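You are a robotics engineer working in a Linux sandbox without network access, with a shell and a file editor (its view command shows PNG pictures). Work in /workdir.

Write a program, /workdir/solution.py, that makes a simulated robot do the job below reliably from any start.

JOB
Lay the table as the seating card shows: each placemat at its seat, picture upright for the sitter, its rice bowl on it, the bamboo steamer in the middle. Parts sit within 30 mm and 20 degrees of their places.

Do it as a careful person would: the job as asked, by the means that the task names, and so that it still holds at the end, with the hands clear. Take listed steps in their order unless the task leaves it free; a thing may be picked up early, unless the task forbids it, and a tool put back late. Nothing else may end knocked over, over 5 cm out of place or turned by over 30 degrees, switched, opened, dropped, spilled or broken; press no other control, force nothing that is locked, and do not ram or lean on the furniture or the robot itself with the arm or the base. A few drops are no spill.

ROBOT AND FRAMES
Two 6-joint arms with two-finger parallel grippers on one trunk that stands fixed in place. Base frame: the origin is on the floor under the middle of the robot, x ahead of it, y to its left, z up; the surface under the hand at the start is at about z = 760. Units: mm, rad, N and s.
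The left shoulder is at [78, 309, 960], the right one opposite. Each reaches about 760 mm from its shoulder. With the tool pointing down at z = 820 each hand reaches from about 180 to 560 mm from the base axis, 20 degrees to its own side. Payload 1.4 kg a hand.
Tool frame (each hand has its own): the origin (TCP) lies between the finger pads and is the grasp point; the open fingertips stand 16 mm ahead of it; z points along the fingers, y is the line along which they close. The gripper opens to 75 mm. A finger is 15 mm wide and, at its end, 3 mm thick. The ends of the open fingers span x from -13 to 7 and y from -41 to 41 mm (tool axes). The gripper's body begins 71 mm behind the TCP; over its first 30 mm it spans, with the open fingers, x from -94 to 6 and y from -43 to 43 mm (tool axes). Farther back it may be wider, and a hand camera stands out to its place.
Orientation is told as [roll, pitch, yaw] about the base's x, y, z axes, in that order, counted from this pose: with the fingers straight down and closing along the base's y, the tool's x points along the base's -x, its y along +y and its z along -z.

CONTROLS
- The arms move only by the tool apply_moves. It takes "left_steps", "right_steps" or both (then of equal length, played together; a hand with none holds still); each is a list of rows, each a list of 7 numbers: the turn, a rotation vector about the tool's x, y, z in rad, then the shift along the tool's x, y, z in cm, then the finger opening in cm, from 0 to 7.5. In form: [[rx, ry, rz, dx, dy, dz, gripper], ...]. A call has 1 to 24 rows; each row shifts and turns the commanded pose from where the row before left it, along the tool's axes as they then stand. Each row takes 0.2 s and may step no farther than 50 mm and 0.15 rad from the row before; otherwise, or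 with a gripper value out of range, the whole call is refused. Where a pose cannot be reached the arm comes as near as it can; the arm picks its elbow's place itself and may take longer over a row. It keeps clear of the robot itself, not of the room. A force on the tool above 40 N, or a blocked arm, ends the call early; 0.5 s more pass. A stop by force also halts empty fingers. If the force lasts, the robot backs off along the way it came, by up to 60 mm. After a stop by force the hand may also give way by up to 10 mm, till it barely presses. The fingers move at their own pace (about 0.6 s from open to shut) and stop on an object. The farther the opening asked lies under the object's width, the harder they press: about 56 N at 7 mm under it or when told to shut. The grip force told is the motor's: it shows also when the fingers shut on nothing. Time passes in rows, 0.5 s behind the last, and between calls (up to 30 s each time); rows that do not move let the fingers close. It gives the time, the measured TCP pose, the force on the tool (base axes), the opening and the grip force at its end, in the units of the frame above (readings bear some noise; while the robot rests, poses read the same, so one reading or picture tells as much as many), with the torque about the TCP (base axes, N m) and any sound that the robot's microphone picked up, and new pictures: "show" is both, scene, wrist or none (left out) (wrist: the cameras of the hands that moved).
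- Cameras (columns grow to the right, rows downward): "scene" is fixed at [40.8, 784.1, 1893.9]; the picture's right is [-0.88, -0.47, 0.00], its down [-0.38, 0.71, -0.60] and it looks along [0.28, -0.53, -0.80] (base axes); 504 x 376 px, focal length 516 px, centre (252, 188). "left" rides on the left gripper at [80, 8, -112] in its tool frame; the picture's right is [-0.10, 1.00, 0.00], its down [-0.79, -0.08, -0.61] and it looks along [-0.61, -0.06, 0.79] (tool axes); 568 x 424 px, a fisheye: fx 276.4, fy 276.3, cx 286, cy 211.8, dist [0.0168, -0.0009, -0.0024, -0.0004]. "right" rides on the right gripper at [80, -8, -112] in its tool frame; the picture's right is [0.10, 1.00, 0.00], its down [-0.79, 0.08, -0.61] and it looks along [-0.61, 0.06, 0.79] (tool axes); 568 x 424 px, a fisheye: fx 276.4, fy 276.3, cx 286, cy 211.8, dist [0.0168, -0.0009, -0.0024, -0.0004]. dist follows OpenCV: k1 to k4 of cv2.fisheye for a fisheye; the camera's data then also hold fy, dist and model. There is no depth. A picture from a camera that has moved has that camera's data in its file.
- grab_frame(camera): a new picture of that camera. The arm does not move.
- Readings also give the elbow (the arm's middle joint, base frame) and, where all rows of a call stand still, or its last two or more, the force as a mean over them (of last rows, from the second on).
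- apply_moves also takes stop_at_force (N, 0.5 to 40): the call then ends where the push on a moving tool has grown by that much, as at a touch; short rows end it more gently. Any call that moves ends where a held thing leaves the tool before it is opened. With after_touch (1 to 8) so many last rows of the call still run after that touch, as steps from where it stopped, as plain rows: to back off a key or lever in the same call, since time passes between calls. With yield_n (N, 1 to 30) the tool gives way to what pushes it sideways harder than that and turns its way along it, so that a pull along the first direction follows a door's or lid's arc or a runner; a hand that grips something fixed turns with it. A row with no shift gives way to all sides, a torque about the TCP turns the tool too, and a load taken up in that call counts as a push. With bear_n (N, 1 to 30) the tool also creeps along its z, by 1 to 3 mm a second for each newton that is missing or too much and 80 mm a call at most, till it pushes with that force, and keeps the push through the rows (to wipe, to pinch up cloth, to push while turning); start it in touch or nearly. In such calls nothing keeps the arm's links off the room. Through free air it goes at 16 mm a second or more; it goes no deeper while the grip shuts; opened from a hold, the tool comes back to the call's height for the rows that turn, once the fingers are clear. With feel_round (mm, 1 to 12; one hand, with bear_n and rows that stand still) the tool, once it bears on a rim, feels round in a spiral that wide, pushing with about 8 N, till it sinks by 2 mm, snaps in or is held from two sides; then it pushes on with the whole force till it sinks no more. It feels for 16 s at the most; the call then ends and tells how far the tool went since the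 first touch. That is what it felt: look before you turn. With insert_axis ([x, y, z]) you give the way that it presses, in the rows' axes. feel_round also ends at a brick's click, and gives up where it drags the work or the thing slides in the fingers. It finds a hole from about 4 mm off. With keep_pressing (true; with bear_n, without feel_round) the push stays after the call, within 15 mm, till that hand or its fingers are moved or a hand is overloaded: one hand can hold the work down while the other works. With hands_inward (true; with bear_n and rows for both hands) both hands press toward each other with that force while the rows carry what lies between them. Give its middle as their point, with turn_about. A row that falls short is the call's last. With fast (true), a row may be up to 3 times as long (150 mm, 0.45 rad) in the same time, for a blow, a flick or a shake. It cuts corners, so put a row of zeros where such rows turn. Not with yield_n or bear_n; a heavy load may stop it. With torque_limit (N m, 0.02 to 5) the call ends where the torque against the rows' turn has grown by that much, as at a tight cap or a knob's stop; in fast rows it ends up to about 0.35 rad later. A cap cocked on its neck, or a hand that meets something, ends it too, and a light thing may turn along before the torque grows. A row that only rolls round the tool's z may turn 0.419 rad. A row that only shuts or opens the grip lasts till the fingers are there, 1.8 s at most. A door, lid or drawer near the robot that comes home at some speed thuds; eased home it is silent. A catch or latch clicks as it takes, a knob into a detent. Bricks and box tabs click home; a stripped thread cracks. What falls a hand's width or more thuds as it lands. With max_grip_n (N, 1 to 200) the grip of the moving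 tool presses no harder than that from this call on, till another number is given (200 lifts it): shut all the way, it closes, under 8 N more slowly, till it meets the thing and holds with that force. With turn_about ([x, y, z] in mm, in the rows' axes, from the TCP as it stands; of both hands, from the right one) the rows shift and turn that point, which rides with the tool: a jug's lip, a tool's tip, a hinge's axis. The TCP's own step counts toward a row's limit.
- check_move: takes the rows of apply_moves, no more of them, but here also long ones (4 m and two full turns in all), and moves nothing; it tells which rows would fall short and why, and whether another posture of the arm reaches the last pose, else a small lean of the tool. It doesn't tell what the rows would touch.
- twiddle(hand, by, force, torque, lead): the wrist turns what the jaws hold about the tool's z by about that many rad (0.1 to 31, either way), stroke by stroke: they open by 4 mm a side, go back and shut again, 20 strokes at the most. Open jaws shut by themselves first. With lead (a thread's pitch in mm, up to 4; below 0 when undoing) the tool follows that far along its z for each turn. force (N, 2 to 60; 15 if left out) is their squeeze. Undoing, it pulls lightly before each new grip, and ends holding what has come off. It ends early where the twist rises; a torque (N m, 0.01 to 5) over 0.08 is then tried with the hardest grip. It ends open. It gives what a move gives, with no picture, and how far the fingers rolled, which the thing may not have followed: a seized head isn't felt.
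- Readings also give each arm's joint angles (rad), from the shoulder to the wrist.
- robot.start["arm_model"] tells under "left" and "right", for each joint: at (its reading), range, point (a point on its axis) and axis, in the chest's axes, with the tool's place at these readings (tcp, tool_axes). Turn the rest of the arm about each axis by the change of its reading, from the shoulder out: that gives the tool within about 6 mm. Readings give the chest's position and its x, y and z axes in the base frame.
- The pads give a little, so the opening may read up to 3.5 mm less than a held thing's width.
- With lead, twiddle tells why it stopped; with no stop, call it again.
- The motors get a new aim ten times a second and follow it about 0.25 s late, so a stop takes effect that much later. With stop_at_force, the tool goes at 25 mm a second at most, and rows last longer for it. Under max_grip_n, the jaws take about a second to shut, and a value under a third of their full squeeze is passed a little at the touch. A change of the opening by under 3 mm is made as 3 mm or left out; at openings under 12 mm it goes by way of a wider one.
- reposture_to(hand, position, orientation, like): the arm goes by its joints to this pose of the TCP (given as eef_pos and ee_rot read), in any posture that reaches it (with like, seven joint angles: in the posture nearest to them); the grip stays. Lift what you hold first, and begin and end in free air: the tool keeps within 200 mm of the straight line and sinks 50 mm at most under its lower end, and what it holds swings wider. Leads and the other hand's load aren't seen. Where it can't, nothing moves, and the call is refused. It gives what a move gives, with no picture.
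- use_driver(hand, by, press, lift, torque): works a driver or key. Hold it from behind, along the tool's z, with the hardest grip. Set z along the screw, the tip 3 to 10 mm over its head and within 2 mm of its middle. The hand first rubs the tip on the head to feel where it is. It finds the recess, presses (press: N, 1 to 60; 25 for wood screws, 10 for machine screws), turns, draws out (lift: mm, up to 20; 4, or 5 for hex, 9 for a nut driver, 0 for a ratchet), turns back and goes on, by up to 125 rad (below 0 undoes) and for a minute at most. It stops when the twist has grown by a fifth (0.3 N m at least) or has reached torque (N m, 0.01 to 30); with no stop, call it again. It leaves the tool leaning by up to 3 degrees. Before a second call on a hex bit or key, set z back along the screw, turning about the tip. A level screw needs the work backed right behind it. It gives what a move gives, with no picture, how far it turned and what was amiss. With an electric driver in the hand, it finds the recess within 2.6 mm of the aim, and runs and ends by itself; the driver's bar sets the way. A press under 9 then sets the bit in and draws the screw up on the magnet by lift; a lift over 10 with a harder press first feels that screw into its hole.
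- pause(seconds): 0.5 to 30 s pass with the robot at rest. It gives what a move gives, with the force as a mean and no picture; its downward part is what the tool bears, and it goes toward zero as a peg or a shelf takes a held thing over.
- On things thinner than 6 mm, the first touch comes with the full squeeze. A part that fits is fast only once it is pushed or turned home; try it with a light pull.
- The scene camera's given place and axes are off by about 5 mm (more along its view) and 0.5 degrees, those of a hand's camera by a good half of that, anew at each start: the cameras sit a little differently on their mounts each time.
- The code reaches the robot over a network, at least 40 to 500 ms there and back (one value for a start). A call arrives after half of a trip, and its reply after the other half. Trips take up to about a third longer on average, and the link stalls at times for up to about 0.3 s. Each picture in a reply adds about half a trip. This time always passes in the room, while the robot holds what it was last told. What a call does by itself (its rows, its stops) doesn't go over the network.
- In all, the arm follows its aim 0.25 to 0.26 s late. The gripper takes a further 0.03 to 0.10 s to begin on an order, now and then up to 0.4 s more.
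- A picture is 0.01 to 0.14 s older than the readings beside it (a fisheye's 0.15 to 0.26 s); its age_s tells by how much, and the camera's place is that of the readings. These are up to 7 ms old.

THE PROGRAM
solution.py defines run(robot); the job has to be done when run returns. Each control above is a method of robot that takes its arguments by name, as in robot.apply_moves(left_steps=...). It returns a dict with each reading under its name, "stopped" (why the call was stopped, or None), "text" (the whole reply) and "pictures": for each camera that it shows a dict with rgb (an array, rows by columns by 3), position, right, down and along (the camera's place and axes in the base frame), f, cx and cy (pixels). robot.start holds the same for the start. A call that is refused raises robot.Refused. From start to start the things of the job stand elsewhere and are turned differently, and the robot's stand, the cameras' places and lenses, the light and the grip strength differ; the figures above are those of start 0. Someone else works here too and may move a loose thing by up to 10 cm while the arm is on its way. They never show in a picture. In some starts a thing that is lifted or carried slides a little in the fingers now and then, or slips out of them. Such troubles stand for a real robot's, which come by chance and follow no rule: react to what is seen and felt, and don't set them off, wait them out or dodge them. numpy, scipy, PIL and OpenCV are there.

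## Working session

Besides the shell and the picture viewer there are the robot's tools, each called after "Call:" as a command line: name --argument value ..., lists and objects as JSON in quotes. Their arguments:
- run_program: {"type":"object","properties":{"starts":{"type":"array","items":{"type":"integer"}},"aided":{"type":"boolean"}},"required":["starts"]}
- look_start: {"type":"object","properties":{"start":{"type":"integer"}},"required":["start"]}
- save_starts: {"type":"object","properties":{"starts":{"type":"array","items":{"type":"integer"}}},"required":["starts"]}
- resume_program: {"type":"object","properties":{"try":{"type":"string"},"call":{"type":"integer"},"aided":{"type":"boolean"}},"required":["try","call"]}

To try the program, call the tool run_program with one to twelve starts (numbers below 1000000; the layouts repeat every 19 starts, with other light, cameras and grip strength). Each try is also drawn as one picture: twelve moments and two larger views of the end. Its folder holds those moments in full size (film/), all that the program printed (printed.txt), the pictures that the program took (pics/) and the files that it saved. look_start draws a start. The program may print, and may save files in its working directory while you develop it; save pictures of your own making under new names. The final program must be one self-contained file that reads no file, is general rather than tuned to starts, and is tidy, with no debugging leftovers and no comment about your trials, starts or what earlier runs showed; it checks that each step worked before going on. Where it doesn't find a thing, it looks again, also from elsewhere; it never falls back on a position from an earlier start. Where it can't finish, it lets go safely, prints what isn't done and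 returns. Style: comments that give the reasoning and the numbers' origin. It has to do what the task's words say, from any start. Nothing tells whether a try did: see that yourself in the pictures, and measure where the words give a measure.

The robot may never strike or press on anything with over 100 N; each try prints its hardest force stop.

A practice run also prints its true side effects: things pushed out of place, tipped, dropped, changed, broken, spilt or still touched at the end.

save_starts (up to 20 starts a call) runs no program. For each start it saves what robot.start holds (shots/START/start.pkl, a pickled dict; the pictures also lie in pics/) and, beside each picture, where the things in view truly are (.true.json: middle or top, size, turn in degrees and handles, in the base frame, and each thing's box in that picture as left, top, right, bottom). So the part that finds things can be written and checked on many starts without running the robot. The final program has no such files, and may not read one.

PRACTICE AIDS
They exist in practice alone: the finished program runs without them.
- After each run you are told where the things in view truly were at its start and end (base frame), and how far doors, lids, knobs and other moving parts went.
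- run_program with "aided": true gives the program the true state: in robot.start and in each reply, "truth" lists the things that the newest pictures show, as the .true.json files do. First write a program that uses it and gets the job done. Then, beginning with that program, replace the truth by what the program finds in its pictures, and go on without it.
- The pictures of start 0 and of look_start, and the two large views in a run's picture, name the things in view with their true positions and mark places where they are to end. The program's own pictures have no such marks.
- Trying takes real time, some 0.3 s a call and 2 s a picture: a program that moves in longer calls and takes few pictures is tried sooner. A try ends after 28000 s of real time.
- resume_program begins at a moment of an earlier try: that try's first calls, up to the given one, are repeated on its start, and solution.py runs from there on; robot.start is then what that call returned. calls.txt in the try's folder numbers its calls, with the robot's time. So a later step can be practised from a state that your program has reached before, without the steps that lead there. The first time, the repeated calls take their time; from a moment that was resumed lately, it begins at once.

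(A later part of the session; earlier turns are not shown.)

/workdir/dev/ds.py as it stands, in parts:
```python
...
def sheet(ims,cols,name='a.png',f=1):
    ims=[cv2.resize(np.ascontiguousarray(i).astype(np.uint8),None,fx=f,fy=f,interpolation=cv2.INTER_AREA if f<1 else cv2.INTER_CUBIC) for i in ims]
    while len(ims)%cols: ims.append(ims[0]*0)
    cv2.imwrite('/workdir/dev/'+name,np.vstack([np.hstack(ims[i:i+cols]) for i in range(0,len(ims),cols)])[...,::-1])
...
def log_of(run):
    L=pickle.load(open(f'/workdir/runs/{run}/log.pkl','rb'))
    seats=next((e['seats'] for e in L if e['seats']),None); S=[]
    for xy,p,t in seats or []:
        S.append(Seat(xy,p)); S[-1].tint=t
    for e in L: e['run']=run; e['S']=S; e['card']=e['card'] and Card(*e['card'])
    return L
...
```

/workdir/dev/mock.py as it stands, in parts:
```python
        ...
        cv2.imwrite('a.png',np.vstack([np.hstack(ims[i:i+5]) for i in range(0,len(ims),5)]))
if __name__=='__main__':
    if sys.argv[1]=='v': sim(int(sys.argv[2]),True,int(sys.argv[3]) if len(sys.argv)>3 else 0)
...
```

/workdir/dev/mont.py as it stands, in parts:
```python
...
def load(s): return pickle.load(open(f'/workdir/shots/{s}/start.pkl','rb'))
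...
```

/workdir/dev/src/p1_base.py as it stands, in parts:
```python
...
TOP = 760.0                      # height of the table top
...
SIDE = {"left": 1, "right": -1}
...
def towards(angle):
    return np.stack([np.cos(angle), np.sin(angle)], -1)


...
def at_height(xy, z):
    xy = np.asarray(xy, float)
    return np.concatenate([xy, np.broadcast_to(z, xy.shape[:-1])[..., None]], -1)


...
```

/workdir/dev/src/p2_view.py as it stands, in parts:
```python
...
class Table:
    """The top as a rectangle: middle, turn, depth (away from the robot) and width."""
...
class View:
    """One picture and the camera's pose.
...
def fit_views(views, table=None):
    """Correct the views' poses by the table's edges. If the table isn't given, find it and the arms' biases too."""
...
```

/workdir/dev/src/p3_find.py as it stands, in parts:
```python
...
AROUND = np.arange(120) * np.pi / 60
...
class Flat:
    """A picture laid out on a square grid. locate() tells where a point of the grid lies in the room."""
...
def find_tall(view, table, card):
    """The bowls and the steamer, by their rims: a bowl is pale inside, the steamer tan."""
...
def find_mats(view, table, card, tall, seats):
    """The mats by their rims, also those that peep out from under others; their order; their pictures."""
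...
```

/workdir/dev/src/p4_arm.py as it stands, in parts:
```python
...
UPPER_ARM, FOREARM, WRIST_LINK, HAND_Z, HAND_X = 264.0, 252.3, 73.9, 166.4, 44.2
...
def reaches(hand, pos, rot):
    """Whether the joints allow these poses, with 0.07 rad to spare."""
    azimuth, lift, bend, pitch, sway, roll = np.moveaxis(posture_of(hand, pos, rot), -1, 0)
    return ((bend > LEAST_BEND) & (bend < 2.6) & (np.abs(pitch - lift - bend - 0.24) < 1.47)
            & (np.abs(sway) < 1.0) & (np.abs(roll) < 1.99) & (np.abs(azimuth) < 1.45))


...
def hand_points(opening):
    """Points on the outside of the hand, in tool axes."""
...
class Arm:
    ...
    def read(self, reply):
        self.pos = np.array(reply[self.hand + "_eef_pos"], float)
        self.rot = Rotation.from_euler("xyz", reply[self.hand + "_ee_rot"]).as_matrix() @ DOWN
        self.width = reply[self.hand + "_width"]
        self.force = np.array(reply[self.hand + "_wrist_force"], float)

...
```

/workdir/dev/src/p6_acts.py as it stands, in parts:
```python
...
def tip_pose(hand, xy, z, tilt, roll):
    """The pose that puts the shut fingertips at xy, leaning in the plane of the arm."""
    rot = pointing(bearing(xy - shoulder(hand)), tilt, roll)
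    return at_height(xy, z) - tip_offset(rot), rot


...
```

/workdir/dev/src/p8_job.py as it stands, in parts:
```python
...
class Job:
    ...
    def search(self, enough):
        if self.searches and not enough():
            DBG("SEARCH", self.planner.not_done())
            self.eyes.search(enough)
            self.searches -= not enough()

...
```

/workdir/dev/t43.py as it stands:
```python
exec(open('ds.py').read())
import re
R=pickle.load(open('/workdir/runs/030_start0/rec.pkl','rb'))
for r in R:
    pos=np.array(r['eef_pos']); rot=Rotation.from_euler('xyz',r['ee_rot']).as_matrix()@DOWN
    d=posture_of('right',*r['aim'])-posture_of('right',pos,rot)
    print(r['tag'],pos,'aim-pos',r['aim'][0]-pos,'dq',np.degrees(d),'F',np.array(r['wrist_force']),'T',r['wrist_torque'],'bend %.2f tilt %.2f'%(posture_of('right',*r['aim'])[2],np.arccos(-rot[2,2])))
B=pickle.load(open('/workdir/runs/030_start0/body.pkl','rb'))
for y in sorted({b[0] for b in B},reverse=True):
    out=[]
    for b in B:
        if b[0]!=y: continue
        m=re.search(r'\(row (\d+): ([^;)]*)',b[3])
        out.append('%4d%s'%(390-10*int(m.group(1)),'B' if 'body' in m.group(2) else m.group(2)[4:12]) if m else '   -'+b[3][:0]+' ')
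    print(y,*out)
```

```bash
cd /workdir/dev; cat > t44.py <<'E'
exec(open('ds.py').read())
B=pickle.load(open('/workdir/runs/030_start0/body.pkl','rb'))
print(B[2][3][:700])
for y,tilt,roll,text in B:
    m=re.search(r'\(row (\d+): ([^;)]*)',text)
    if not m: continue
    x=390-10*int(m.group(1))+5
    pos,rot=tip_pose('right',np.array([x,y],float),TOP-8,tilt,roll)
    P=pos+hand_points(0)@rot.T
    wrist=pos-HAND_Z*rot[:,2]-HAND_X*rot[:,0]
    body=pos-100*rot[:,2]-HAND_X*rot[:,0]
    cam=pos+rot@[80,-8,-112]
    print(y,tilt,roll,x,m.group(2)[:28],'minx z<842 %.0f z<870 %.0f z<900 %.0f all %.0f'%(P[P[:,2]<842,0].min(),P[P[:,2]<870,0].min(),P[P[:,2]<900,0].min(),P[:,0].min()),'wrist',wrist.round(),'cam',cam.round(), 'reach',reaches('right',pos,rot))
E
python3 t44.py
```

```text
right hand would fall short: row 17, 18, 19, 20, 21, 22, 23 (row 17: the arm would meet the robot's body; short by 11.0 mm and 0.017 rad; no clear posture reaches the last pose from here)
60 0.0 -1.6 275 the arm would meet the robot minx z<842 171 z<870 171 z<900 171 all 171 wrist [239.  80. 934.] cam [351.  27. 880.] reach True
60 0.0 -0.8 255 the arm would meet the robot minx z<842 180 z<870 180 z<900 180 all 180 wrist [243.  99. 934.] cam [287. -17. 880.] reach True
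60 0.0 0 225 the arm would meet the robot minx z<842 176 z<870 160 z<900 160 all 160 wrist [242.  97. 934.] cam [198. -19. 880.] reach True
60 0.0 0.8 195 the arm would meet the robot minx z<842 167 z<870 87 z<900 87 all 87 wrist [233.  76. 934.] cam [122.  19. 880.] reach True
60 0.0 1.6 195 the arm would meet the robot minx z<842 168 z<870 87 z<900 87 all 87 wrist [233.  44. 934.] cam [115.  84. 880.] reach True
60 0.3 -1.6 285 the arm would meet the robot minx z<842 170 z<870 165 z<900 165 all 165 wrist [222.  35. 926.] cam [341.  -8. 877.] reach True
60 0.3 -0.8 265 the arm would meet the robot minx z<842 191 z<870 176 z<900 171 all 171 wrist [223.  61. 937.] cam [275. -39. 861.] reach True
60 0.3 0 235 the arm would meet the robot minx z<842 159 z<870 155 z<900 155 all 155 wrist [233.  56. 941.] cam [195. -40. 853.] reach True
60 0.3 0.8 265 the arm would meet the robot minx z<842 160 z<870 149 z<900 144 all 144 wrist [287.  25. 937.] cam [179.   3. 858.] reach True
60 0.3 1.6 205 the arm would meet the robot minx z<842 167 z<870 84 z<900 80 all 80 wrist [222.  -6. 926.] cam [111.  52. 873.] reach True
0 0.0 -1.6 275 the arm would meet the robot minx z<842 172 z<870 172 z<900 172 all 172 wrist [241.  23. 934.] cam [348. -40. 880.] reach True
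0 0.0 -0.8 245 the arm would meet the robot minx z<842 174 z<870 174 z<900 174 all 174 wrist [235.  40. 934.] cam [273. -79. 880.] reach True
0 0.0 0 225 the arm would meet the robot minx z<842 177 z<870 154 z<900 154 all 154 wrist [245.  36. 934.] cam [192. -77. 880.] reach True
0 0.0 0.8 195 the arm would meet the robot minx z<842 169 z<870 86 z<900 86 all 86 wrist [234.  14. 934.] cam [120. -36. 880.] reach True
0 0.0 1.6 205 the arm would meet the robot minx z<842 174 z<870 99 z<900 99 all 99 wrist [242. -19. 934.] cam [128.  31. 880.] reach True
0 0.3 -1.6 285 the arm would meet the robot minx z<842 169 z<870 163 z<900 163 all 163 wrist [220. -20. 926.] cam [335. -73. 877.] reach True
0 0.3 -0.8 265 the arm would meet the robot minx z<842 192 z<870 181 z<900 176 all 176 wrist [224.   4. 937.] cam [ 267. -100.  861.] reach True
0 0.3 0 235 the arm would meet the robot minx z<842 152 z<870 146 z<900 146 all 146 wrist [232.  -4. 941.] cam [188. -97. 853.] reach True
0 0.3 0.8 265 the arm would meet the robot minx z<842 155 z<870 147 z<900 141 all 141 wrist [284. -37. 937.] cam [174. -49. 858.] reach True
0 0.3 1.6 215 the arm would meet the robot minx z<842 171 z<870 93 z<900 89 all 89 wrist [225. -67. 926.] cam [120.   0. 873.] reach True
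-80 0.0 -1.6 275 the arm would meet the robot minx z<842 174 z<870 174 z<900 174 all 174 wrist [245. -52. 934.] cam [ 341. -130.  880.] reach True
-80 0.0 -0.8 235 the arm would meet the robot minx z<842 174 z<870 174 z<900 174 all 174 wrist [230. -39. 934.] cam [ 254. -161.  880.] reach True
-80 0.0 0 225 the arm would meet the robot minx z<842 180 z<870 143 z<900 143 all 143 wrist [250. -47. 934.] cam [ 182. -151.  880.] reach True
-80 0.0 0.8 185 the arm would meet the robot minx z<842 164 z<870 75 z<900 75 all 75 wrist [225. -70. 934.] cam [ 107. -109.  880.] reach True
-80 0.0 1.6 205 the arm would meet the robot minx z<842 169 z<870 104 z<900 104 all 104 wrist [ 239. -104.  934.] cam [132. -39. 880.] reach True
-80 0.3 -1.6 285 the arm would meet the robot minx z<842 170 z<870 163 z<900 163 all 163 wrist [218. -90. 926.] cam [ 324. -159.  877.] reach True
-80 0.3 -0.8 255 the arm would meet the robot minx z<842 185 z<870 178 z<900 174 all 174 wrist [214. -71. 937.] cam [ 245. -179.  861.] reach True
-80 0.3 0 245 the arm would meet the robot minx z<842 146 z<870 139 z<900 139 all 139 wrist [242. -84. 941.] cam [ 182. -167.  853.] reach True
-80 0.3 0.8 275 the arm would meet the robot minx z<842 156 z<870 155 z<900 147 all 147 wrist [ 287. -120.  937.] cam [ 177. -113.  858.] reach True
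-80 0.3 1.6 225 the arm would meet the robot minx z<842 172 z<870 106 z<900 100 all 100 wrist [ 224. -148.  926.] cam [132. -64. 873.] reach True
-160 0.0 -1.6 265 the arm would meet the robot minx z<842 171 z<870 171 z<900 171 all 171 wrist [ 241. -127.  934.] cam [ 320. -222.  880.] reach True
-160 0.0 -0.8 235 the arm would meet the robot minx z<842 184 z<870 184 z<900 184 all 184 wrist [ 239. -119.  934.] cam [ 235. -243.  880.] reach True
-160 0.0 0 215 the arm would meet the robot minx z<842 175 z<870 120 z<900 120 all 120 wrist [ 246. -132.  934.] cam [ 159. -222.  880.] reach True
-160 0.0 0.8 175 the arm would meet the robot minx z<842 162 z<870 66 z<900 66 all 66 wrist [ 216. -157.  934.] cam [  93. -175.  880.] reach True
-160 0.0 1.6 215 the arm would meet the robot minx z<842 171 z<870 128 z<900 128 all 128 wrist [ 242. -191.  934.] cam [ 155. -102.  880.] reach True
-160 0.3 -1.6 285 the arm would meet the robot minx z<842 175 z<870 166 z<900 166 all 166 wrist [ 217. -155.  926.] cam [ 306. -246.  877.] reach True
-160 0.3 -0.8 245 the arm would meet the robot minx z<842 177 z<870 169 z<900 169 all 168 wrist [ 207. -143.  937.] cam [ 215. -255.  861.] reach True
-160 0.3 0 275 the arm would meet the robot minx z<842 156 z<870 147 z<900 147 all 147 wrist [ 271. -163.  941.] cam [ 189. -225.  853.] reach True
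-160 0.3 0.8 275 the arm would meet the robot minx z<842 149 z<870 149 z<900 140 all 140 wrist [ 278. -202.  937.] cam [ 172. -171.  858.] reach True
-160 0.3 1.6 235 the arm would meet the robot minx z<842 171 z<870 126 z<900 118 all 118 wrist [ 217. -226.  926.] cam [ 149. -121.  873.] reach False
-300 0.0 -1.6 235 the arm would meet the robot minx z<842 182 z<870 182 z<900 182 all 182 wrist [ 234. -259.  934.] cam [ 245. -383.  880.] reach True
-300 0.0 -0.8 215 the arm would meet the robot minx z<842 173 z<870 124 z<900 124 all 124 wrist [ 244. -270.  934.] cam [ 163. -365.  880.] reach True
-300 0.0 0 205 the arm would meet the robot minx z<842 195 z<870 97 z<900 97 all 97 wrist [ 246. -300.  934.] cam [ 122. -308.  880.] reach True
-300 0.0 0.8 215 the arm would meet the robot minx z<842 173 z<870 124 z<900 124 all 124 wrist [ 244. -330.  934.] cam [ 151. -246.  880.] reach True
-300 0.0 1.6 235 the arm would meet the robot minx z<842 182 z<870 182 z<900 182 all 182 wrist [ 234. -341.  934.] cam [ 229. -217.  880.] reach True
-300 0.3 -1.6 255 the arm would meet the robot minx z<842 180 z<870 170 z<900 170 all 160 wrist [ 200. -260.  926.] cam [ 227. -384.  877.] reach False
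-300 0.3 -0.8 255 the arm would meet the robot minx z<842 140 z<870 140 z<900 130 all 130 wrist [ 235. -263.  937.] cam [ 174. -358.  861.] reach True
-300 0.3 0 295 the arm would meet the robot minx z<842 167 z<870 157 z<900 157 all 157 wrist [ 290. -300.  941.] cam [ 187. -308.  853.] reach True
-300 0.3 0.8 275 the arm would meet the robot minx z<842 160 z<870 160 z<900 150 all 150 wrist [ 255. -337.  937.] cam [ 183. -253.  858.] reach True
-300 0.3 1.6 255 the arm would meet the robot minx z<842 180 z<870 170 z<900 170 all 160 wrist [ 200. -340.  926.] cam [ 212. -216.  873.] reach False
-440 0.0 -1.6 225 the arm would meet the robot minx z<842 180 z<870 140 z<900 140 all 140 wrist [ 251. -408.  934.] cam [ 179. -510.  880.] reach True
-440 0.0 -0.8 175 the arm would meet the robot minx z<842 162 z<870 66 z<900 66 all 66 wrist [ 216. -443.  934.] cam [  92. -441.  880.] reach True
-440 0.0 0 175 the arm would meet the robot minx z<842 131 z<870 89 z<900 89 all 89 wrist [ 201. -472.  934.] cam [ 116. -381.  880.] reach True
-440 0.0 0.8 215 the arm would meet the robot minx z<842 165 z<870 165 z<900 165 all 165 wrist [ 216. -481.  934.] cam [ 204. -357.  880.] reach True
-440 0.0 1.6 245 the arm would meet the robot minx z<842 149 z<870 149 z<900 149 all 149 wrist [ 219. -472.  934.] cam [ 291. -370.  880.] reach True
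-440 0.3 -1.6 235 the arm would meet the robot minx z<842 171 z<870 126 z<900 118 all 118 wrist [ 217. -374.  926.] cam [ 161. -488.  877.] reach False
-440 0.3 -0.8 255 the arm would meet the robot minx z<842 130 z<870 130 z<900 121 all 121 wrist [ 260. -399.  937.] cam [ 155. -440.  861.] reach True
-440 0.3 0 275 the arm would meet the robot minx z<842 156 z<870 147 z<900 147 all 147 wrist [ 271. -437.  941.] cam [ 180. -388.  853.] reach True
-440 0.3 0.8 245 the arm would meet the robot minx z<842 177 z<870 169 z<900 169 all 168 wrist [ 207. -457.  937.] cam [ 200. -347.  858.] reach True
-440 0.3 1.6 265 the arm would meet the robot minx z<842 153 z<870 145 z<900 145 all 145 wrist [ 197. -442.  926.] cam [ 277. -346.  873.] reach True
```

```bash
cd /workdir/dev; python3 t43.py | head -70 | cut -c1-200; cat ../runs/030_start0/printed.txt | head -12 | cut -c1-200
```

```text
 [ 482.5  -90.1 1031.2] aim-pos [-1.4  0.7 -3.6] dq [ 0.3 -0.4  1.5  0.2 -0.5  0.1] F [-1.3 -1.2 -0.7] T [0.04, 0.04, 0.02] bend 0.71 tilt 0.48
air0 [603.3 -12.1 869.8] aim-pos [-1.5  0.6 -6.2] dq [ 0.2  0.1  1.2  0.2 -0.2 -0. ] F [-1.  -0.5  0.6] T [-0.02, 0.01, 0.02] bend 0.68 tilt 0.60
drag0 [603.4 -11.9 869.9] aim-pos [-1.6  0.4 -6.3] dq [ 0.1 -0.1  1.5  0.1 -0.  -0.1] F [-2.8 -1.1  0.6] T [0.0, 0.02, -0.02] bend 0.68 tilt 0.60
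drag0 [602.8  -9.8 795.9] aim-pos [-1.  -1.7 -1.3] dq [-0.1 -0.1  0.3  0.3 -0.1  0.1] F [1.5 0.5 2.7] T [-0.07, 0.09, 0.03] bend 0.80 tilt 0.60
drag0 [604.9  -8.3 780. ] aim-pos [-3.1 -3.2 -8.4] dq [-0.1  0.4  0.9  0.8 -0.   0.1] F [1.  1.  2.4] T [-0.05, 0.08, -0.01] bend 0.82 tilt 0.61
drag0 [606.6  -8.8 778.5] aim-pos [ -4.8  -2.7 -12. ] dq [0.  0.8 0.7 1.3 0.1 0. ] F [-3.5 -1.7  2.8] T [-0.01, 0.02, -0.02] bend 0.82 tilt 0.62
drag0 [625.9 -51.  779.7] aim-pos [ -8.  -19.7 -12.8] dq [-1.1  0.3  0.9  3.6 -1.1  0.4] F [-0.3  1.9  1.4] T [0.05, -0.05, 0.0] bend 0.80 tilt 0.66
drag0 [ 628.2 -108.   775.3] aim-pos [ -8.2 -12.8  -7.5] dq [-0.5 -0.3  1.3  2.5 -1.3  0.1] F [-7.8 -3.   2. ] T [0.06, -0.02, 0.07] bend 0.88 tilt 0.64
drag0 [ 627.9 -107.   776.9] aim-pos [-10.1  -9.   -9.1] dq [-0.3 -0.   1.   2.8 -0.9  0.2] F [5.5 2.3 2. ] T [0.01, 0.07, 0.03] bend 0.88 tilt 0.65
drag0 [ 627.2 -106.   775.9] aim-pos [-11.4  -6.   -8.1] dq [-0.  -0.2  1.3  2.7 -0.5  0.3] F [-1.1 -1.3  1.2] T [0.06, -0.06, 0.04] bend 0.89 tilt 0.65
drag0 [ 629.  -106.2  777.4] aim-pos [-1.8  0.2  8.5] dq [ 0.1 -1.2  0.3  0.1 -0.3  0.4] F [ 1.2  0.2 -0.5] T [-0.03, -0.07, 0.05] bend 0.75 tilt 0.60
drag0 [ 624.  -105.7  851.4] aim-pos [-0.6 -1.6  9.5] dq [-0.1 -1.2  0.3 -0.4 -0.3  0.2] F [-0.6  0.5 -1.4] T [-0.03, -0.02, 0.0] bend 0.64 tilt 0.59
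air [ 483.5  -87.4 1021.6] aim-pos [-2.4 -2.   6. ] dq [-0.2 -0.9  0.2 -0.4  0.3  0.1] F [-0.2  0.4 -0.2] T [-0.01, -0.03, 0.01] bend 0.71 tilt 0.47
air1 [615.1 -65.7 864.5] aim-pos [ 2.  -0.2 -0.6] dq [-0.1  0.7 -1.1  0.  -0.2 -0.1] F [0.9 0.3 1. ] T [-0.02, 0.07, 0.02] bend 0.66 tilt 0.55
drag1 [615.9 -65.7 864.2] aim-pos [ 1.2 -0.2 -0.3] dq [-0.   0.7 -1.3  0.2 -0.2  0. ] F [-1.6 -1.8 -0.4] T [-0.01, -0.04, 0.0] bend 0.66 tilt 0.55
drag1 [624.3 -61.8 793.5] aim-pos [-3.5 -2.6  1.4] dq [-0.  -1.2  2.   0.2 -0.1 -0.1] F [0.6 0.  0.8] T [-0.02, 0.05, -0.02] bend 0.74 tilt 0.55
drag1 [624.8 -62.6 778.7] aim-pos [-4.  -1.8 -6.8] dq [ 0.  -0.1  1.4  0.6 -0.1 -0. ] F [-3.  -0.9  2.4] T [-0.01, 0.06, -0.01] bend 0.76 tilt 0.56
drag1 [629.3 -60.7 776.8] aim-pos [ -8.5  -3.7 -22.4] dq [ 0.   1.2  2.1  1.8  0.1 -0.1] F [-11.   -4.2   7.4] T [0.05, 0.02, 0.01] bend 0.77 tilt 0.58
drag1 [ 644.9 -112.2  777.7] aim-pos [-21.1 -25.1 -23.1] dq [-1.1  0.2  2.6  6.1 -1.8  0.2] F [-6.  -1.2  4.1] T [0.05, -0.05, 0.08] bend 0.85 tilt 0.66
drag1 [ 630.7 -157.6  779. ] aim-pos [-23.2 -23.9 -23.5] dq [-1.2  0.6  1.9  6.4 -1.6 -0. ] F [4.8 3.3 2.3] T [-0.02, 0.05, 0.02] bend 1.02 tilt 0.66
drag1 [ 627.5 -159.6  778.6] aim-pos [-26.8 -21.2 -23.1] dq [-1.   0.2  2.4  6.8 -1.1  0.1] F [3.7 1.7 2.6] T [0.08, -0.11, 0.03] bend 1.07 tilt 0.67
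drag1 [ 625.3 -161.2  778.5] aim-pos [-28.4 -16.9 -23. ] dq [-0.6  0.3  2.2  7.  -1.   0.4] F [2.7 1.2 1.1] T [0.09, -0.12, 0.06] bend 1.10 tilt 0.67
drag1 [ 625.8 -159.7  780.8] aim-pos [-0.5 -1.5  7.7] dq [-0.2 -1.2  0.7 -0.3  0.1  0.2] F [ 0.8 -0.7 -0.6] T [0.0, -0.02, 0.0] bend 0.80 tilt 0.55
drag1 [ 626.9 -161.1  853.8] aim-pos [-1.6 -0.1  9.7] dq [-0.  -1.6  0.9 -0.5  0.1  0.3] F [-0.7  0.4 -3. ] T [0.0, -0.1, 0.01] bend 0.65 tilt 0.54
air [ 489.5  -87.2 1023.9] aim-pos [-8.4 -2.2  3.7] dq [ 0.1 -2.4  2.9  0.   0.2  0.2] F [1.9 0.4 1.1] T [0.0, -0.01, -0.01] bend 0.71 tilt 0.48
air4 [646.8 -77.3 858.5] aim-pos [ 0.3 -4.   4.8] dq [-0.3 -0.9  0.8 -0.3 -0.1 -0.1] F [5.1 2.6 0. ] T [-0.04, 0.06, -0.04] bend 0.67 tilt 0.65
drag4 [647.8 -78.3 859.3] aim-pos [-0.7 -3.   4. ] dq [-0.2 -1.   1.2 -0.2  0.1 -0.1] F [-1.8 -0.5  0.2] T [0.04, 0.03, 0.04] bend 0.67 tilt 0.65
drag4 [656.5 -80.4 798.1] aim-pos [-1.9  1.9 -3.8] dq [ 0.2  0.4 -0.2  0.5  0.1  0.1] F [ 7.   3.1 -0.6] T [-0.01, 0.06, 0.07] bend 0.70 tilt 0.66
drag4 [656.6 -79.4 778.7] aim-pos [-2.   0.9 -7.4] dq [ 0.1  0.9 -0.3  0.6  0.1  0.1] F [2.7 2.3 1.7] T [-0.03, 0.05, -0.01] bend 0.71 tilt 0.66
drag4 [658.3 -78.8 777.7] aim-pos [ -3.7   0.3 -13.4] dq [ 0.1  1.4 -0.3  1.2  0.2  0.1] F [-2.6 -0.2  2.3] T [-0.03, 0.03, -0.05] bend 0.71 tilt 0.67
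drag4 [ 670.5 -128.1  779.1] aim-pos [-13.2 -10.3 -13.5] dq [-0.3 -0.1  1.7  3.4 -1.   0.7] F [5.  3.9 0.6] T [0.01, 0.04, 0.06] bend 0.75 tilt 0.71
drag4 [ 660.9 -169.9  779.3] aim-pos [-13.2 -10.9 -12.6] dq [-0.4  0.2  0.8  3.7 -1.   0.4] F [6.4 3.1 0.4] T [-0.05, 0.01, -0.01] bend 0.88 tilt 0.71
drag4 [ 659.2 -171.3  779.8] aim-pos [-14.4 -10.4 -13.1] dq [-0.4  0.1  1.   3.9 -0.9  0.2] F [8.4 2.4 0.1] T [0.05, 0.04, 0.03] bend 0.90 tilt 0.72
drag4 [ 658.  -173.1  781.5] aim-pos [1.2 1.8 8.3] dq [ 0.3 -0.8 -0.  -0.6 -0.5  0.4] F [-2.8 -0.3 -1.6] T [0.02, -0.02, 0.03] bend 0.73 tilt 0.64
drag4 [ 650.7 -174.   856.8] aim-pos [0.7 1.  8. ] dq [ 0.2 -0.4 -0.8 -0.4 -0.5  0.4] F [-1.5 -0.1 -2.2] T [0.01, -0.07, 0.04] bend 0.67 tilt 0.64
air [ 486.2  -89.2 1023.6] aim-pos [-5.1 -0.2  4. ] dq [ 0.1 -0.8  0.2  0.2  0.2  0.4] F [1.  1.1 0.1] T [-0.01, -0.03, -0.01] bend 0.71 tilt 0.48
60  270B  250B  220B  190B  190B  280B  260B  230B  260B  200B
0  270B  240B  220B  190B  200B  280B  260B  230B  260B  210B
-80  270B  230B  220B  180B  200B  280B  250B  240B  270B  220B
-160  260B  230B  210B  170B  210B  280B  240B  270B  270B  230B
-300  230B  210B  200B  210B  230B  250B  250B  290B  270B  250B
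-440  220B  170B  170B  210B  240B  230B  250B  270B  240B  260B
-560    -     -     -     -     -     -     -     -     -     - 
0 depth 14 tilt 0.60 far 621 move (20, -90) got [ 18. -54.] -3.0
1 depth 25 tilt 0.55 far 614 move (0, -90) got [ 35. -78.] -28.0
no reach [664. -82.]
no reach [664. -82.]
4 depth 14 tilt 0.65 far 642 move (0, -90) got [  4. -75.] -2.0
no reach [ 668. -157.]
right hand would fall short: row 17, 18, 19, 20, 21, 22, 23 (row 17: the arm would meet the robot's body; short by 11.0 mm and 0.017 rad; no clear posture reaches the last pose from here)
```

```bash
cd /workdir; python3 dev/brief.py runs/029_start1 0 30 | cut -c1-420
```

```text
table [569 -11] 3.61 [700 1240] [[0, 3], [0, 2, 3], [1, 2, 3], [0, 3], [0, 1], [0, 1], [0, 3]]
card [-12 500 -12 -504 -245 -2 145 277 144 -283] [-28 -2] [0 0 0 0 0]
card view left 470 [0, 1] (([798, 100]), 13.56) False
card [-12 -500 -11 504 -245 3 146 281 145 -278] [-28 3] [15 7 11 13 13]
card view right 470 [0, 3] (([797, 98]), 14.37) True
MAP bowl[356 171] bowl[311 320] brown[493 -21]a-99/4 dog[519 -94]/1 rabbit[555 78]a-18/1 mat[498 -107] mat[483 -14] bowl[320 -231] bowl[347 -484] bowl[518 282] steamer[569 -379] bias [-0 1 -1 1 -1 -2] [0 -0 -1 1 2 1]

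0 c16 t30 park l bowl[518 282] to [338 465]  => h [-1 -1] #7 l bowl[358 158]d[2 -13] bowl[347 472]d[9 7] ERR pink b[560 74]z762t0 map mat[483 -14] da0 #8 r ERR pink b[560 74]z762t0 map mat[483 -14] da0
1 c36 t73 park r bowl[347 -484] to [333 -567]  => h [-2 -2] 
   HINDERED ['time: 90.4', "right joints allow a turn about the tool's z of: [2.44, -1.74]", 'stopped in row 6 (right hand): the held thing left the tool; the commanded pose is now the measured one'] [292 -611 834] [296 -607 840] [-59 46 62 185 20 -16] #10 r -bowl[292 -611] +bowl[340 -563] ERR pink b[560 74]z762t0 map mat[483 -14] da0
2 c52 t100 park r steamer[570 -380] to [383 -394]  => h [-1 -2] #12 r steamer[382 -403]d[-1 -10] ERR pink b[560 74]z762t0 map mat[483 -14] da0
3 c68 t129 card l card to (([823, 107]), 6.94)  => h None 
   card (([816, 100]), 9.18) expected [823 107] 6.94
4 c81 t157 card l card to (([830, 100]), 5.85)  => h None 
   card (([828, 100]), 6.17) expected [830 100] 5.85
5 c94 t184 card l card to (([837, 99]), 4.09)  => h None 
   card (([836, 98]), 4.20) expected [837 99] 4.09 #19 r ERR pink b[560 74]z762t0 map mat[483 -14] da0
6 c109 t215 peel r brown[488 -23]a-99/4 to [538 -43] rho 80 tilt 0.45 => h None #21 r bowl[352 172]d[-6 14] bowl[309 331]d[-2 13] brown[540 -70]a-84/4d[2 -26] dog[518 -81]/1d[-0 12] rabbit[548 73]a-18/2d[-9 -9] mat[488 -106]d[-10 1] bowl[344 483]d[-3 11] ERR pink b[561 73]z762t0 map mat[483 -14] da0 #22 r rabbit[558 78]a-18/2d[11 5] ERR pink b[561 73]z762t0 map mat[483 -14] da0
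7 c125 t244 peel r brown[543 -71]a-84/4 to [626 -119] rho 76 tilt 0.65 => h None #24 r brown[540 -70]a-84/4d[-86 50] rabbit[551 75]a-18/2d[-7 -3] ERR pink b[561 73]z762t0 map mat[483 -14] da0 #25 r ERR pink b[561 73]z762t0 map mat[483 -14] da0
8 c142 t275 peel r brown[544 -72]a-87/4 to [626 -121] rho 73 tilt 0.65 => h None #27 r brown[543 -63]a-78/4d[-84 58] ERR pink b[561 73]z762t0 map mat[483 -14] da0 #28 r ERR pink b[561 73]z762t0 map mat[483 -14] da0
9 c159 t305 peel r brown[545 -64]a-78/4 to [628 -113] rho 75 tilt 0.65 => h None 
   HINDERED ['time: 323.1', "right joints allow a turn about the tool's z of: [3.14, -1.04]", 'stops so far: 1, the hardest at 40 N', 'stopped in row 3 (right hand): the force on the tool passed its limit at 40 N (the readings are from after the stop); the commanded pose is now the measured one'] [685 -159 785] [678 -197 755] [14 69 44 143 -3 -59] #30 r brown[545 -60]a-78/4d[-140 99] ERR pink b[561 73]z762t0 map mat[
10 c173 t332 peel r brown[546 -61]a-78/4 to [635 -116] rho 72 tilt 0.60 => h None 
   HINDERED ['time: 349.5', "right joints allow a turn about the tool's z of: [3.49, -0.52]", 'stops so far: 2, the hardest at 40 N', 'stopped in row 5 (right hand): the force on the tool passed its limit at 40 N (the readings are from after the stop); the commanded pose is now the measured one'] [667 -130 784] [662 -172 754] [17 65 53 146 -3 -85] #33 r brown[544 -62]a-75/4d[-123 67] ERR pink b[561 73]z762t0 map mat[
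11 c186 t360 peel l brown[547 -61]a-78/4 to [604 52] rho 66 tilt 0.55 => h None #36 l -mat[483 -14] brown[607 62]a-102/2d[3 10] dog[528 -80]a-18/2d[6 2] ERR pink b[561 74]z762t0 map mat[492 -107] da0 #37 l bowl[356 163]d[1 -9] ERR pink b[561 74]z762t0 map mat[492 -107] da0
12 c204 t392 peel l brown[605 61]a-99/2 to [661 208] rho 67 tilt 0.65 => h None #39 l +mat[554 81] brown[610 57]a-108/3d[-51 -151] #40 l
13 c222 t426 peel l brown[609 58]a-105/3 to [674 197] rho 65 tilt 0.65 => h None #42 l brown[616 60]a-111/3d[-58 -138] #43 l
14 c238 t455 peel l brown[616 59]a-108/3 to [628 234] rho 59 tilt 0.60 => h None #45 l brown[617 63]a-105/2d[-11 -171] #46 l
15 c255 t487 peel l brown[618 63]a-105/2 to [644 224] rho 58 tilt 0.55 => h None #48 l brown[660 245]a-147d[16 21] #49 r
16 c274 t522 peel r dog[527 -76]a-18/2 to [613 -186] rho 70 tilt 0.45 => h None #51 r dog[629 -189]a45/1d[16 -2] cat[490 -105]a-54d[-0 1] #52 r steamer[378 -411]d[-3 -7] bowl[332 -573]d[-7 -9]
17 c292 t554 peel r dog[630 -192]a45/1 to [612 -254] rho 60 tilt 0.35 => h None #54 r dog[654 -277]a45/1d[42 -22] cat[539 -171]a-36d[48 -62] #55 r
18 c308 t580 peel r dog[654 -280]a45/1 to [615 -352] rho 63 tilt 0.30 => h None #57 r dog[652 -378]a42d[37 -25]
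19 c323 t604 drag r dog[652 -378]a42 to [588 -511] turn 43 rho 64 tilt 0.30 => h None #59 r dog[584 -531]a-6d[-5 -21]
20 c338 t628 drag r dog[584 -531]a-6 to [588 -511] turn -6 rho 75 tilt 0.20 => h None #61 r dog[593 -507]a-3d[5 4] #62 r bowl[357 168]d[3 7]
21 c353 t650 drag r cat[538 -171]a-36 to [324 -23] turn -35 rho 64 tilt 0.20 => h None #64 r cat[291 -13]a9d[-33 11]
22 c371 t678 drag r cat[291 -13]a9 to [324 -23] turn 8 rho 75 tilt 0.20 => h None #66 r cat[336 -26]a6d[12 -2] #67 l
23 c387 t705 peel l rabbit[558 74]a-18/1 to [552 128] rho 81 tilt 0.35 => h None #69 l -mat[555 73] rabbit[531 134]a-36d[-21 6] ERR pink b[531 134]z762t0 map None da0 #70 l ERR pink b[531 134]z762t0 map None da0
24 c403 t731 drag l rabbit[527 131]a-36 to [526 491] turn -36 rho 52 tilt 0.25 => h None #72 l +mat[539 520] brown[664 255]a-141d[4 7] rabbit[539 526]a-0/1d[13 35]
25 c421 t761 drag l brown[664 255]a-141 to [662 147] turn -27 rho 75 tilt 0.60 => h None #74 l brown[661 160]a-108d[-1 13]
26 c436 t784 drag l brown[661 160]a-108 to [670 50] turn -20 rho 75 tilt 0.60 => h None #76 l brown[705 77]a-114d[35 27] steamer[381 -402]d[-3 8] 
   card (([849, 94]), 4.96) expected [836 98] 4.20 #78 l
27 c455 t820 TURN l brown[703 76]a-114 to [589 -20] turn -22 rho 64 tilt 0.50 => h None #80 l brown[599 -10]a-87d[9 10] bowl[341 -571]d[12 2]
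28 c468 t843 TURN r brown[599 -10]a-87 to [608 -159] turn -38 rho 64 tilt 0.50 => h None #82 r bowl[356 172]d[0 11] brown[614 -55]a-57d[6 104]
29 c483 t870 drag r brown[614 -55]a-57 to [686 -193] turn -31 rho 75 tilt 0.55 => h None #84 r brown[690 -177]a-27d[4 17]
```

```bash
cd /workdir/dev; cat > t45.py <<'E'
import sys
exec(open('ds.py').read())
def show(run,idx,centre=None,half=190):
    L=log_of(run); ims=[]
    S=L[0]['S']; table=Table(next(e['table'] for e in L if e['table'] is not None)); card0=next(e['card'] for e in L if e['card'])
    bias={h:next((e['bias'] for e in L if e['hand']==h and e['table'] is not None),np.zeros(6)) for h in SIDE}
    for i in idx:
        e=L[i]; p=dict(e['pic']); p['rgb']=cv2.imdecode(p['rgb'],1)
        v=View(p,NS(hand=e['hand'],rot=e['rot'],pos=e['pos'],bias=e['bias'] if e['table'] is not None else bias[e['hand']]))
        fit_views([v],table); card=e['card'] or card0
        tall=find_tall(v,table,card); mats=find_mats(v,table,card,tall,S)
        T=[t for t in e['truth'] if t['name'].endswith('mat')]
        c=np.array(centre if centre is not None else np.mean([t['centre'][:2] for t in T],0))
        f=Flat(v,c-half,c+half,0.8,lambda xy:at_height(xy,TOP+4)); im=np.ascontiguousarray(f.rgb[::-1,::-1]).astype(np.uint8)
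        P=lambda xy:(int((c[1]+half-xy[1])/.8),int((c[0]+half-xy[0])/.8))
        for k,m in enumerate(mats):
            for a in AROUND[::3]: cv2.circle(im,P(m.xy+85*towards(a)),1,[(255,255,0),(0,255,0),(0,255,255),(255,0,255),(0,0,255)][k],-1)
        print(run,i,e['tag'],e['hand'],'eye',v.eye.round(),[(m.xy.round().tolist(),round(m.doubt),bool(m.seat),[mats.index(b) for b in m.below]) for m in mats])
        ims.append(im)
    print('truth',[(t['name'][:4],t['centre']) for t in T])
    return ims
if __name__=='__main__':
    ims=[]
    for a in sys.argv[1:]:
        r,i=a.split(':'); ims+=show(r,[int(x) for x in i.split(',')])
    sheet(ims,3)
E
python3 t45.py 029_start1:0,1,2,3,7,8
```

```text
029_start1 0 survey_table left eye [ 351.  399. 1088.] [([552.0, 74.0], 7, True, [1]), ([550.0, 79.0], 7, False, [])]
029_start1 1 survey_table left eye [ 379.  145. 1086.] [([519.0, -95.0], 4, False, [2]), ([556.0, 74.0], 8, True, []), ([498.0, -108.0], 3, False, [])]
029_start1 2 survey_table right eye [ 358. -397. 1093.] [([494.0, -27.0], 14, True, [1, 2, 3, 4]), ([520.0, -95.0], 6, True, [2]), ([499.0, -107.0], 6, False, []), ([555.0, 75.0], 21, False, [4]), ([569.0, 76.0], 21, False, [])]
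029_start1 3 survey_table right eye [ 381. -139. 1089.] [([555.0, 78.0], 4, True, []), ([521.0, -94.0], 9, True, []), ([605.0, -409.0], 16, False, [3]), ([616.0, -412.0], 15, False, []), ([492.0, -21.0], 8, True, [0, 1])]
029_start1 7 look_from left eye [ 263.  431. 1082.] [([551.0, 75.0], 13, True, [1]), ([550.0, 81.0], 11, False, [])]
029_start1 8 look_from right eye [ 271. -446. 1091.] [([515.0, -98.0], 14, False, [1]), ([495.0, -109.0], 13, False, [2]), ([527.0, -81.0], 15, False, [])]
truth [('cat ', [496.0, -110.0, 762.0]), ('rabb', [551.0, 73.0, 766.0]), ('pink', [560.0, 74.0, 762.0]), ('brow', [489.0, -28.0, 770.0]), ('dog ', [517.0, -97.0, 766.0])]
```

View /workdir/dev/a.png

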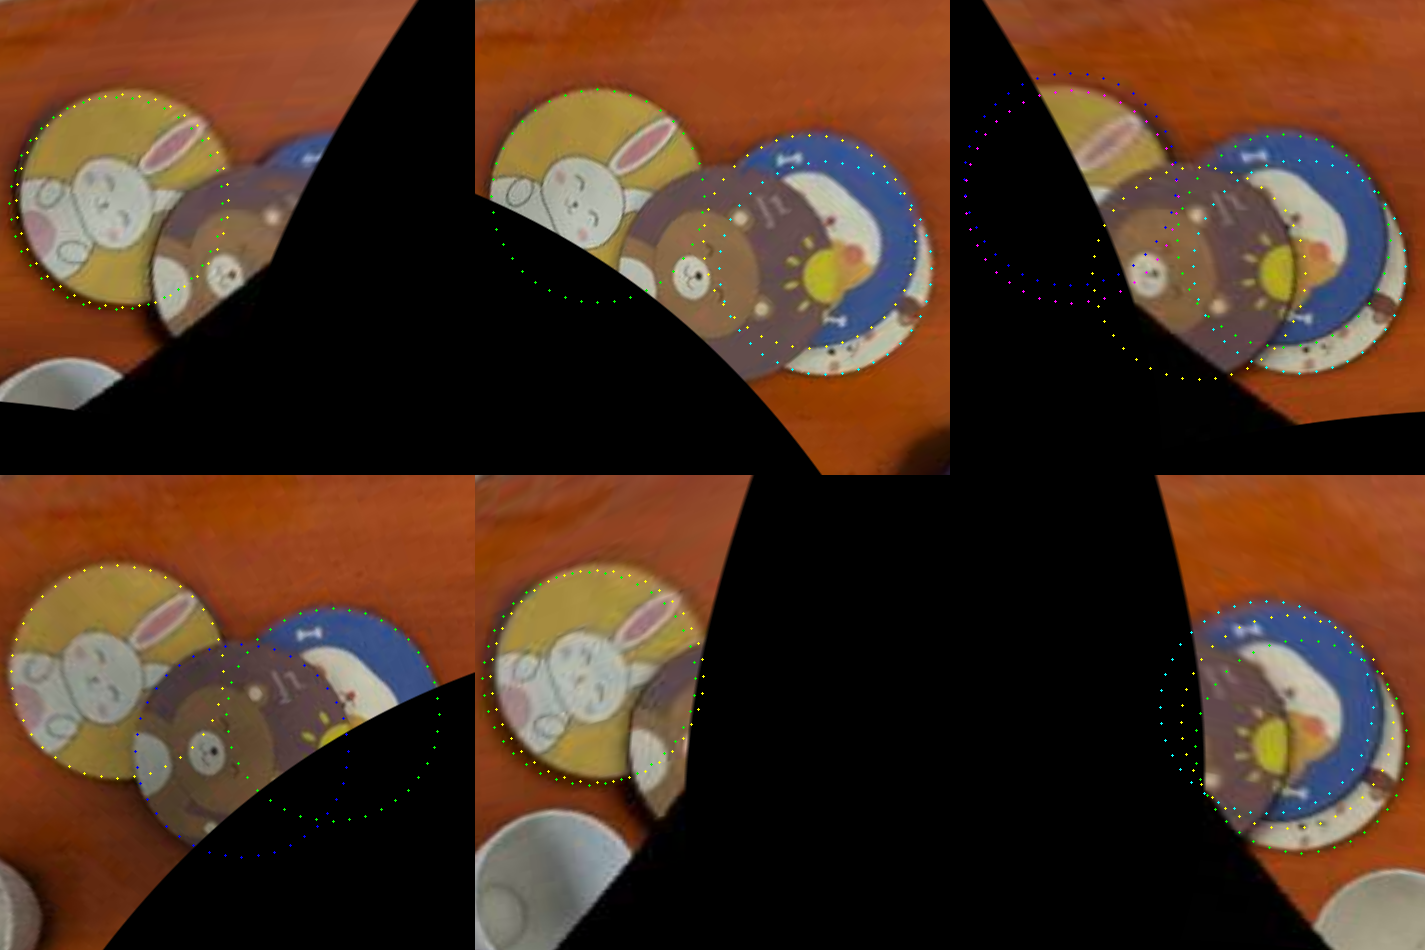

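```bash
cd /workdir/dev; cat > t46.py <<'E'
from t45 import *
import t45
ims=[]
for r,i,c in (('029_start1',39,(555,73)),('029_start1',67,(555,73)),('029_start1',69,(531,134)),('029_start1',70,(531,134)),('029_start1',72,(539,520)),('029_start1',68,(555,73))):
    ims+=show(r,[i],c,120)
sheet(ims,3,f=1.5)
E
python3 t46.py; ls ../runs/029_start1/pics | head -3;  ls ../runs/029_start1/pics | wc -l
```

```text
029_start1 39 look_from left eye [ 398.  240. 1086.] [([526.0, -77.0], 6, True, [1, 3]), ([492.0, -108.0], 6, False, []), ([610.0, 57.0], 4, True, [0, 3, 4]), ([555.0, 77.0], 3, True, [4]), ([553.0, 80.0], 3, False, [])]
truth [('cat ', [490.0, -110.0, 762.0]), ('rabb', [554.0, 74.0, 766.0]), ('pink', [561.0, 74.0, 762.0]), ('brow', [608.0, 57.0, 772.0]), ('dog ', [524.0, -82.0, 768.0])]
029_start1 67 look_from left eye [ 527.  161. 1031.] [([558.0, 73.0], 3, True, []), ([341.0, -32.0], 17, False, [])]
truth [('cat ', [337.0, -31.0, 762.0]), ('rabb', [556.0, 75.0, 766.0]), ('pink', [561.0, 74.0, 762.0]), ('brow', [658.0, 244.0, 762.0]), ('dog ', [592.0, -509.0, 762.0])]
029_start1 69 look_from left eye [ 373.  194. 1087.] [([532.0, 134.0], 3, True, []), ([662.0, 248.0], 4, True, []), ([342.0, -31.0], 9, True, []), ([389.0, -496.0], 29, False, []), ([595.0, -500.0], 31, False, [])]
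truth [('cat ', [337.0, -31.0, 762.0]), ('rabb', [525.0, 134.0, 766.0]), ('pink', [531.0, 134.0, 762.0]), ('brow', [657.0, 247.0, 762.0]), ('dog ', [592.0, -509.0, 762.0])]
029_start1 70 look_from left eye [ 528.  202. 1029.] [([528.0, 132.0], 3, True, []), ([340.0, -33.0], 22, False, []), ([273.0, 358.0], 21, False, [])]
truth [('cat ', [337.0, -31.0, 762.0]), ('rabb', [525.0, 134.0, 766.0]), ('pink', [531.0, 134.0, 762.0]), ('brow', [657.0, 247.0, 762.0]), ('dog ', [592.0, -509.0, 762.0])]
029_start1 72 look_from left eye [ 348.  431. 1093.] [([539.0, 526.0], 5, True, [2]), ([666.0, 255.0], 7, True, []), ([537.0, 520.0], 4, False, [])]
truth [('cat ', [337.0, -31.0, 762.0]), ('rabb', [537.0, 526.0, 766.0]), ('pink', [541.0, 519.0, 762.0]), ('brow', [661.0, 254.0, 762.0]), ('dog ', [592.0, -509.0, 762.0])]
029_start1 68 last_look left eye [480. 221. 947.] [([662.0, 247.0], 5, True, []), ([562.0, 73.0], 5, True, []), ([340.0, -32.0], 12, False, []), ([600.0, -523.0], 31, False, [])]
truth [('cat ', [337.0, -31.0, 762.0]), ('rabb', [556.0, 75.0, 766.0]), ('pink', [561.0, 74.0, 762.0]), ('brow', [658.0, 244.0, 762.0]), ('dog ', [592.0, -509.0, 762.0])]
000_left.json
000_left.png
000_right.json
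386
```

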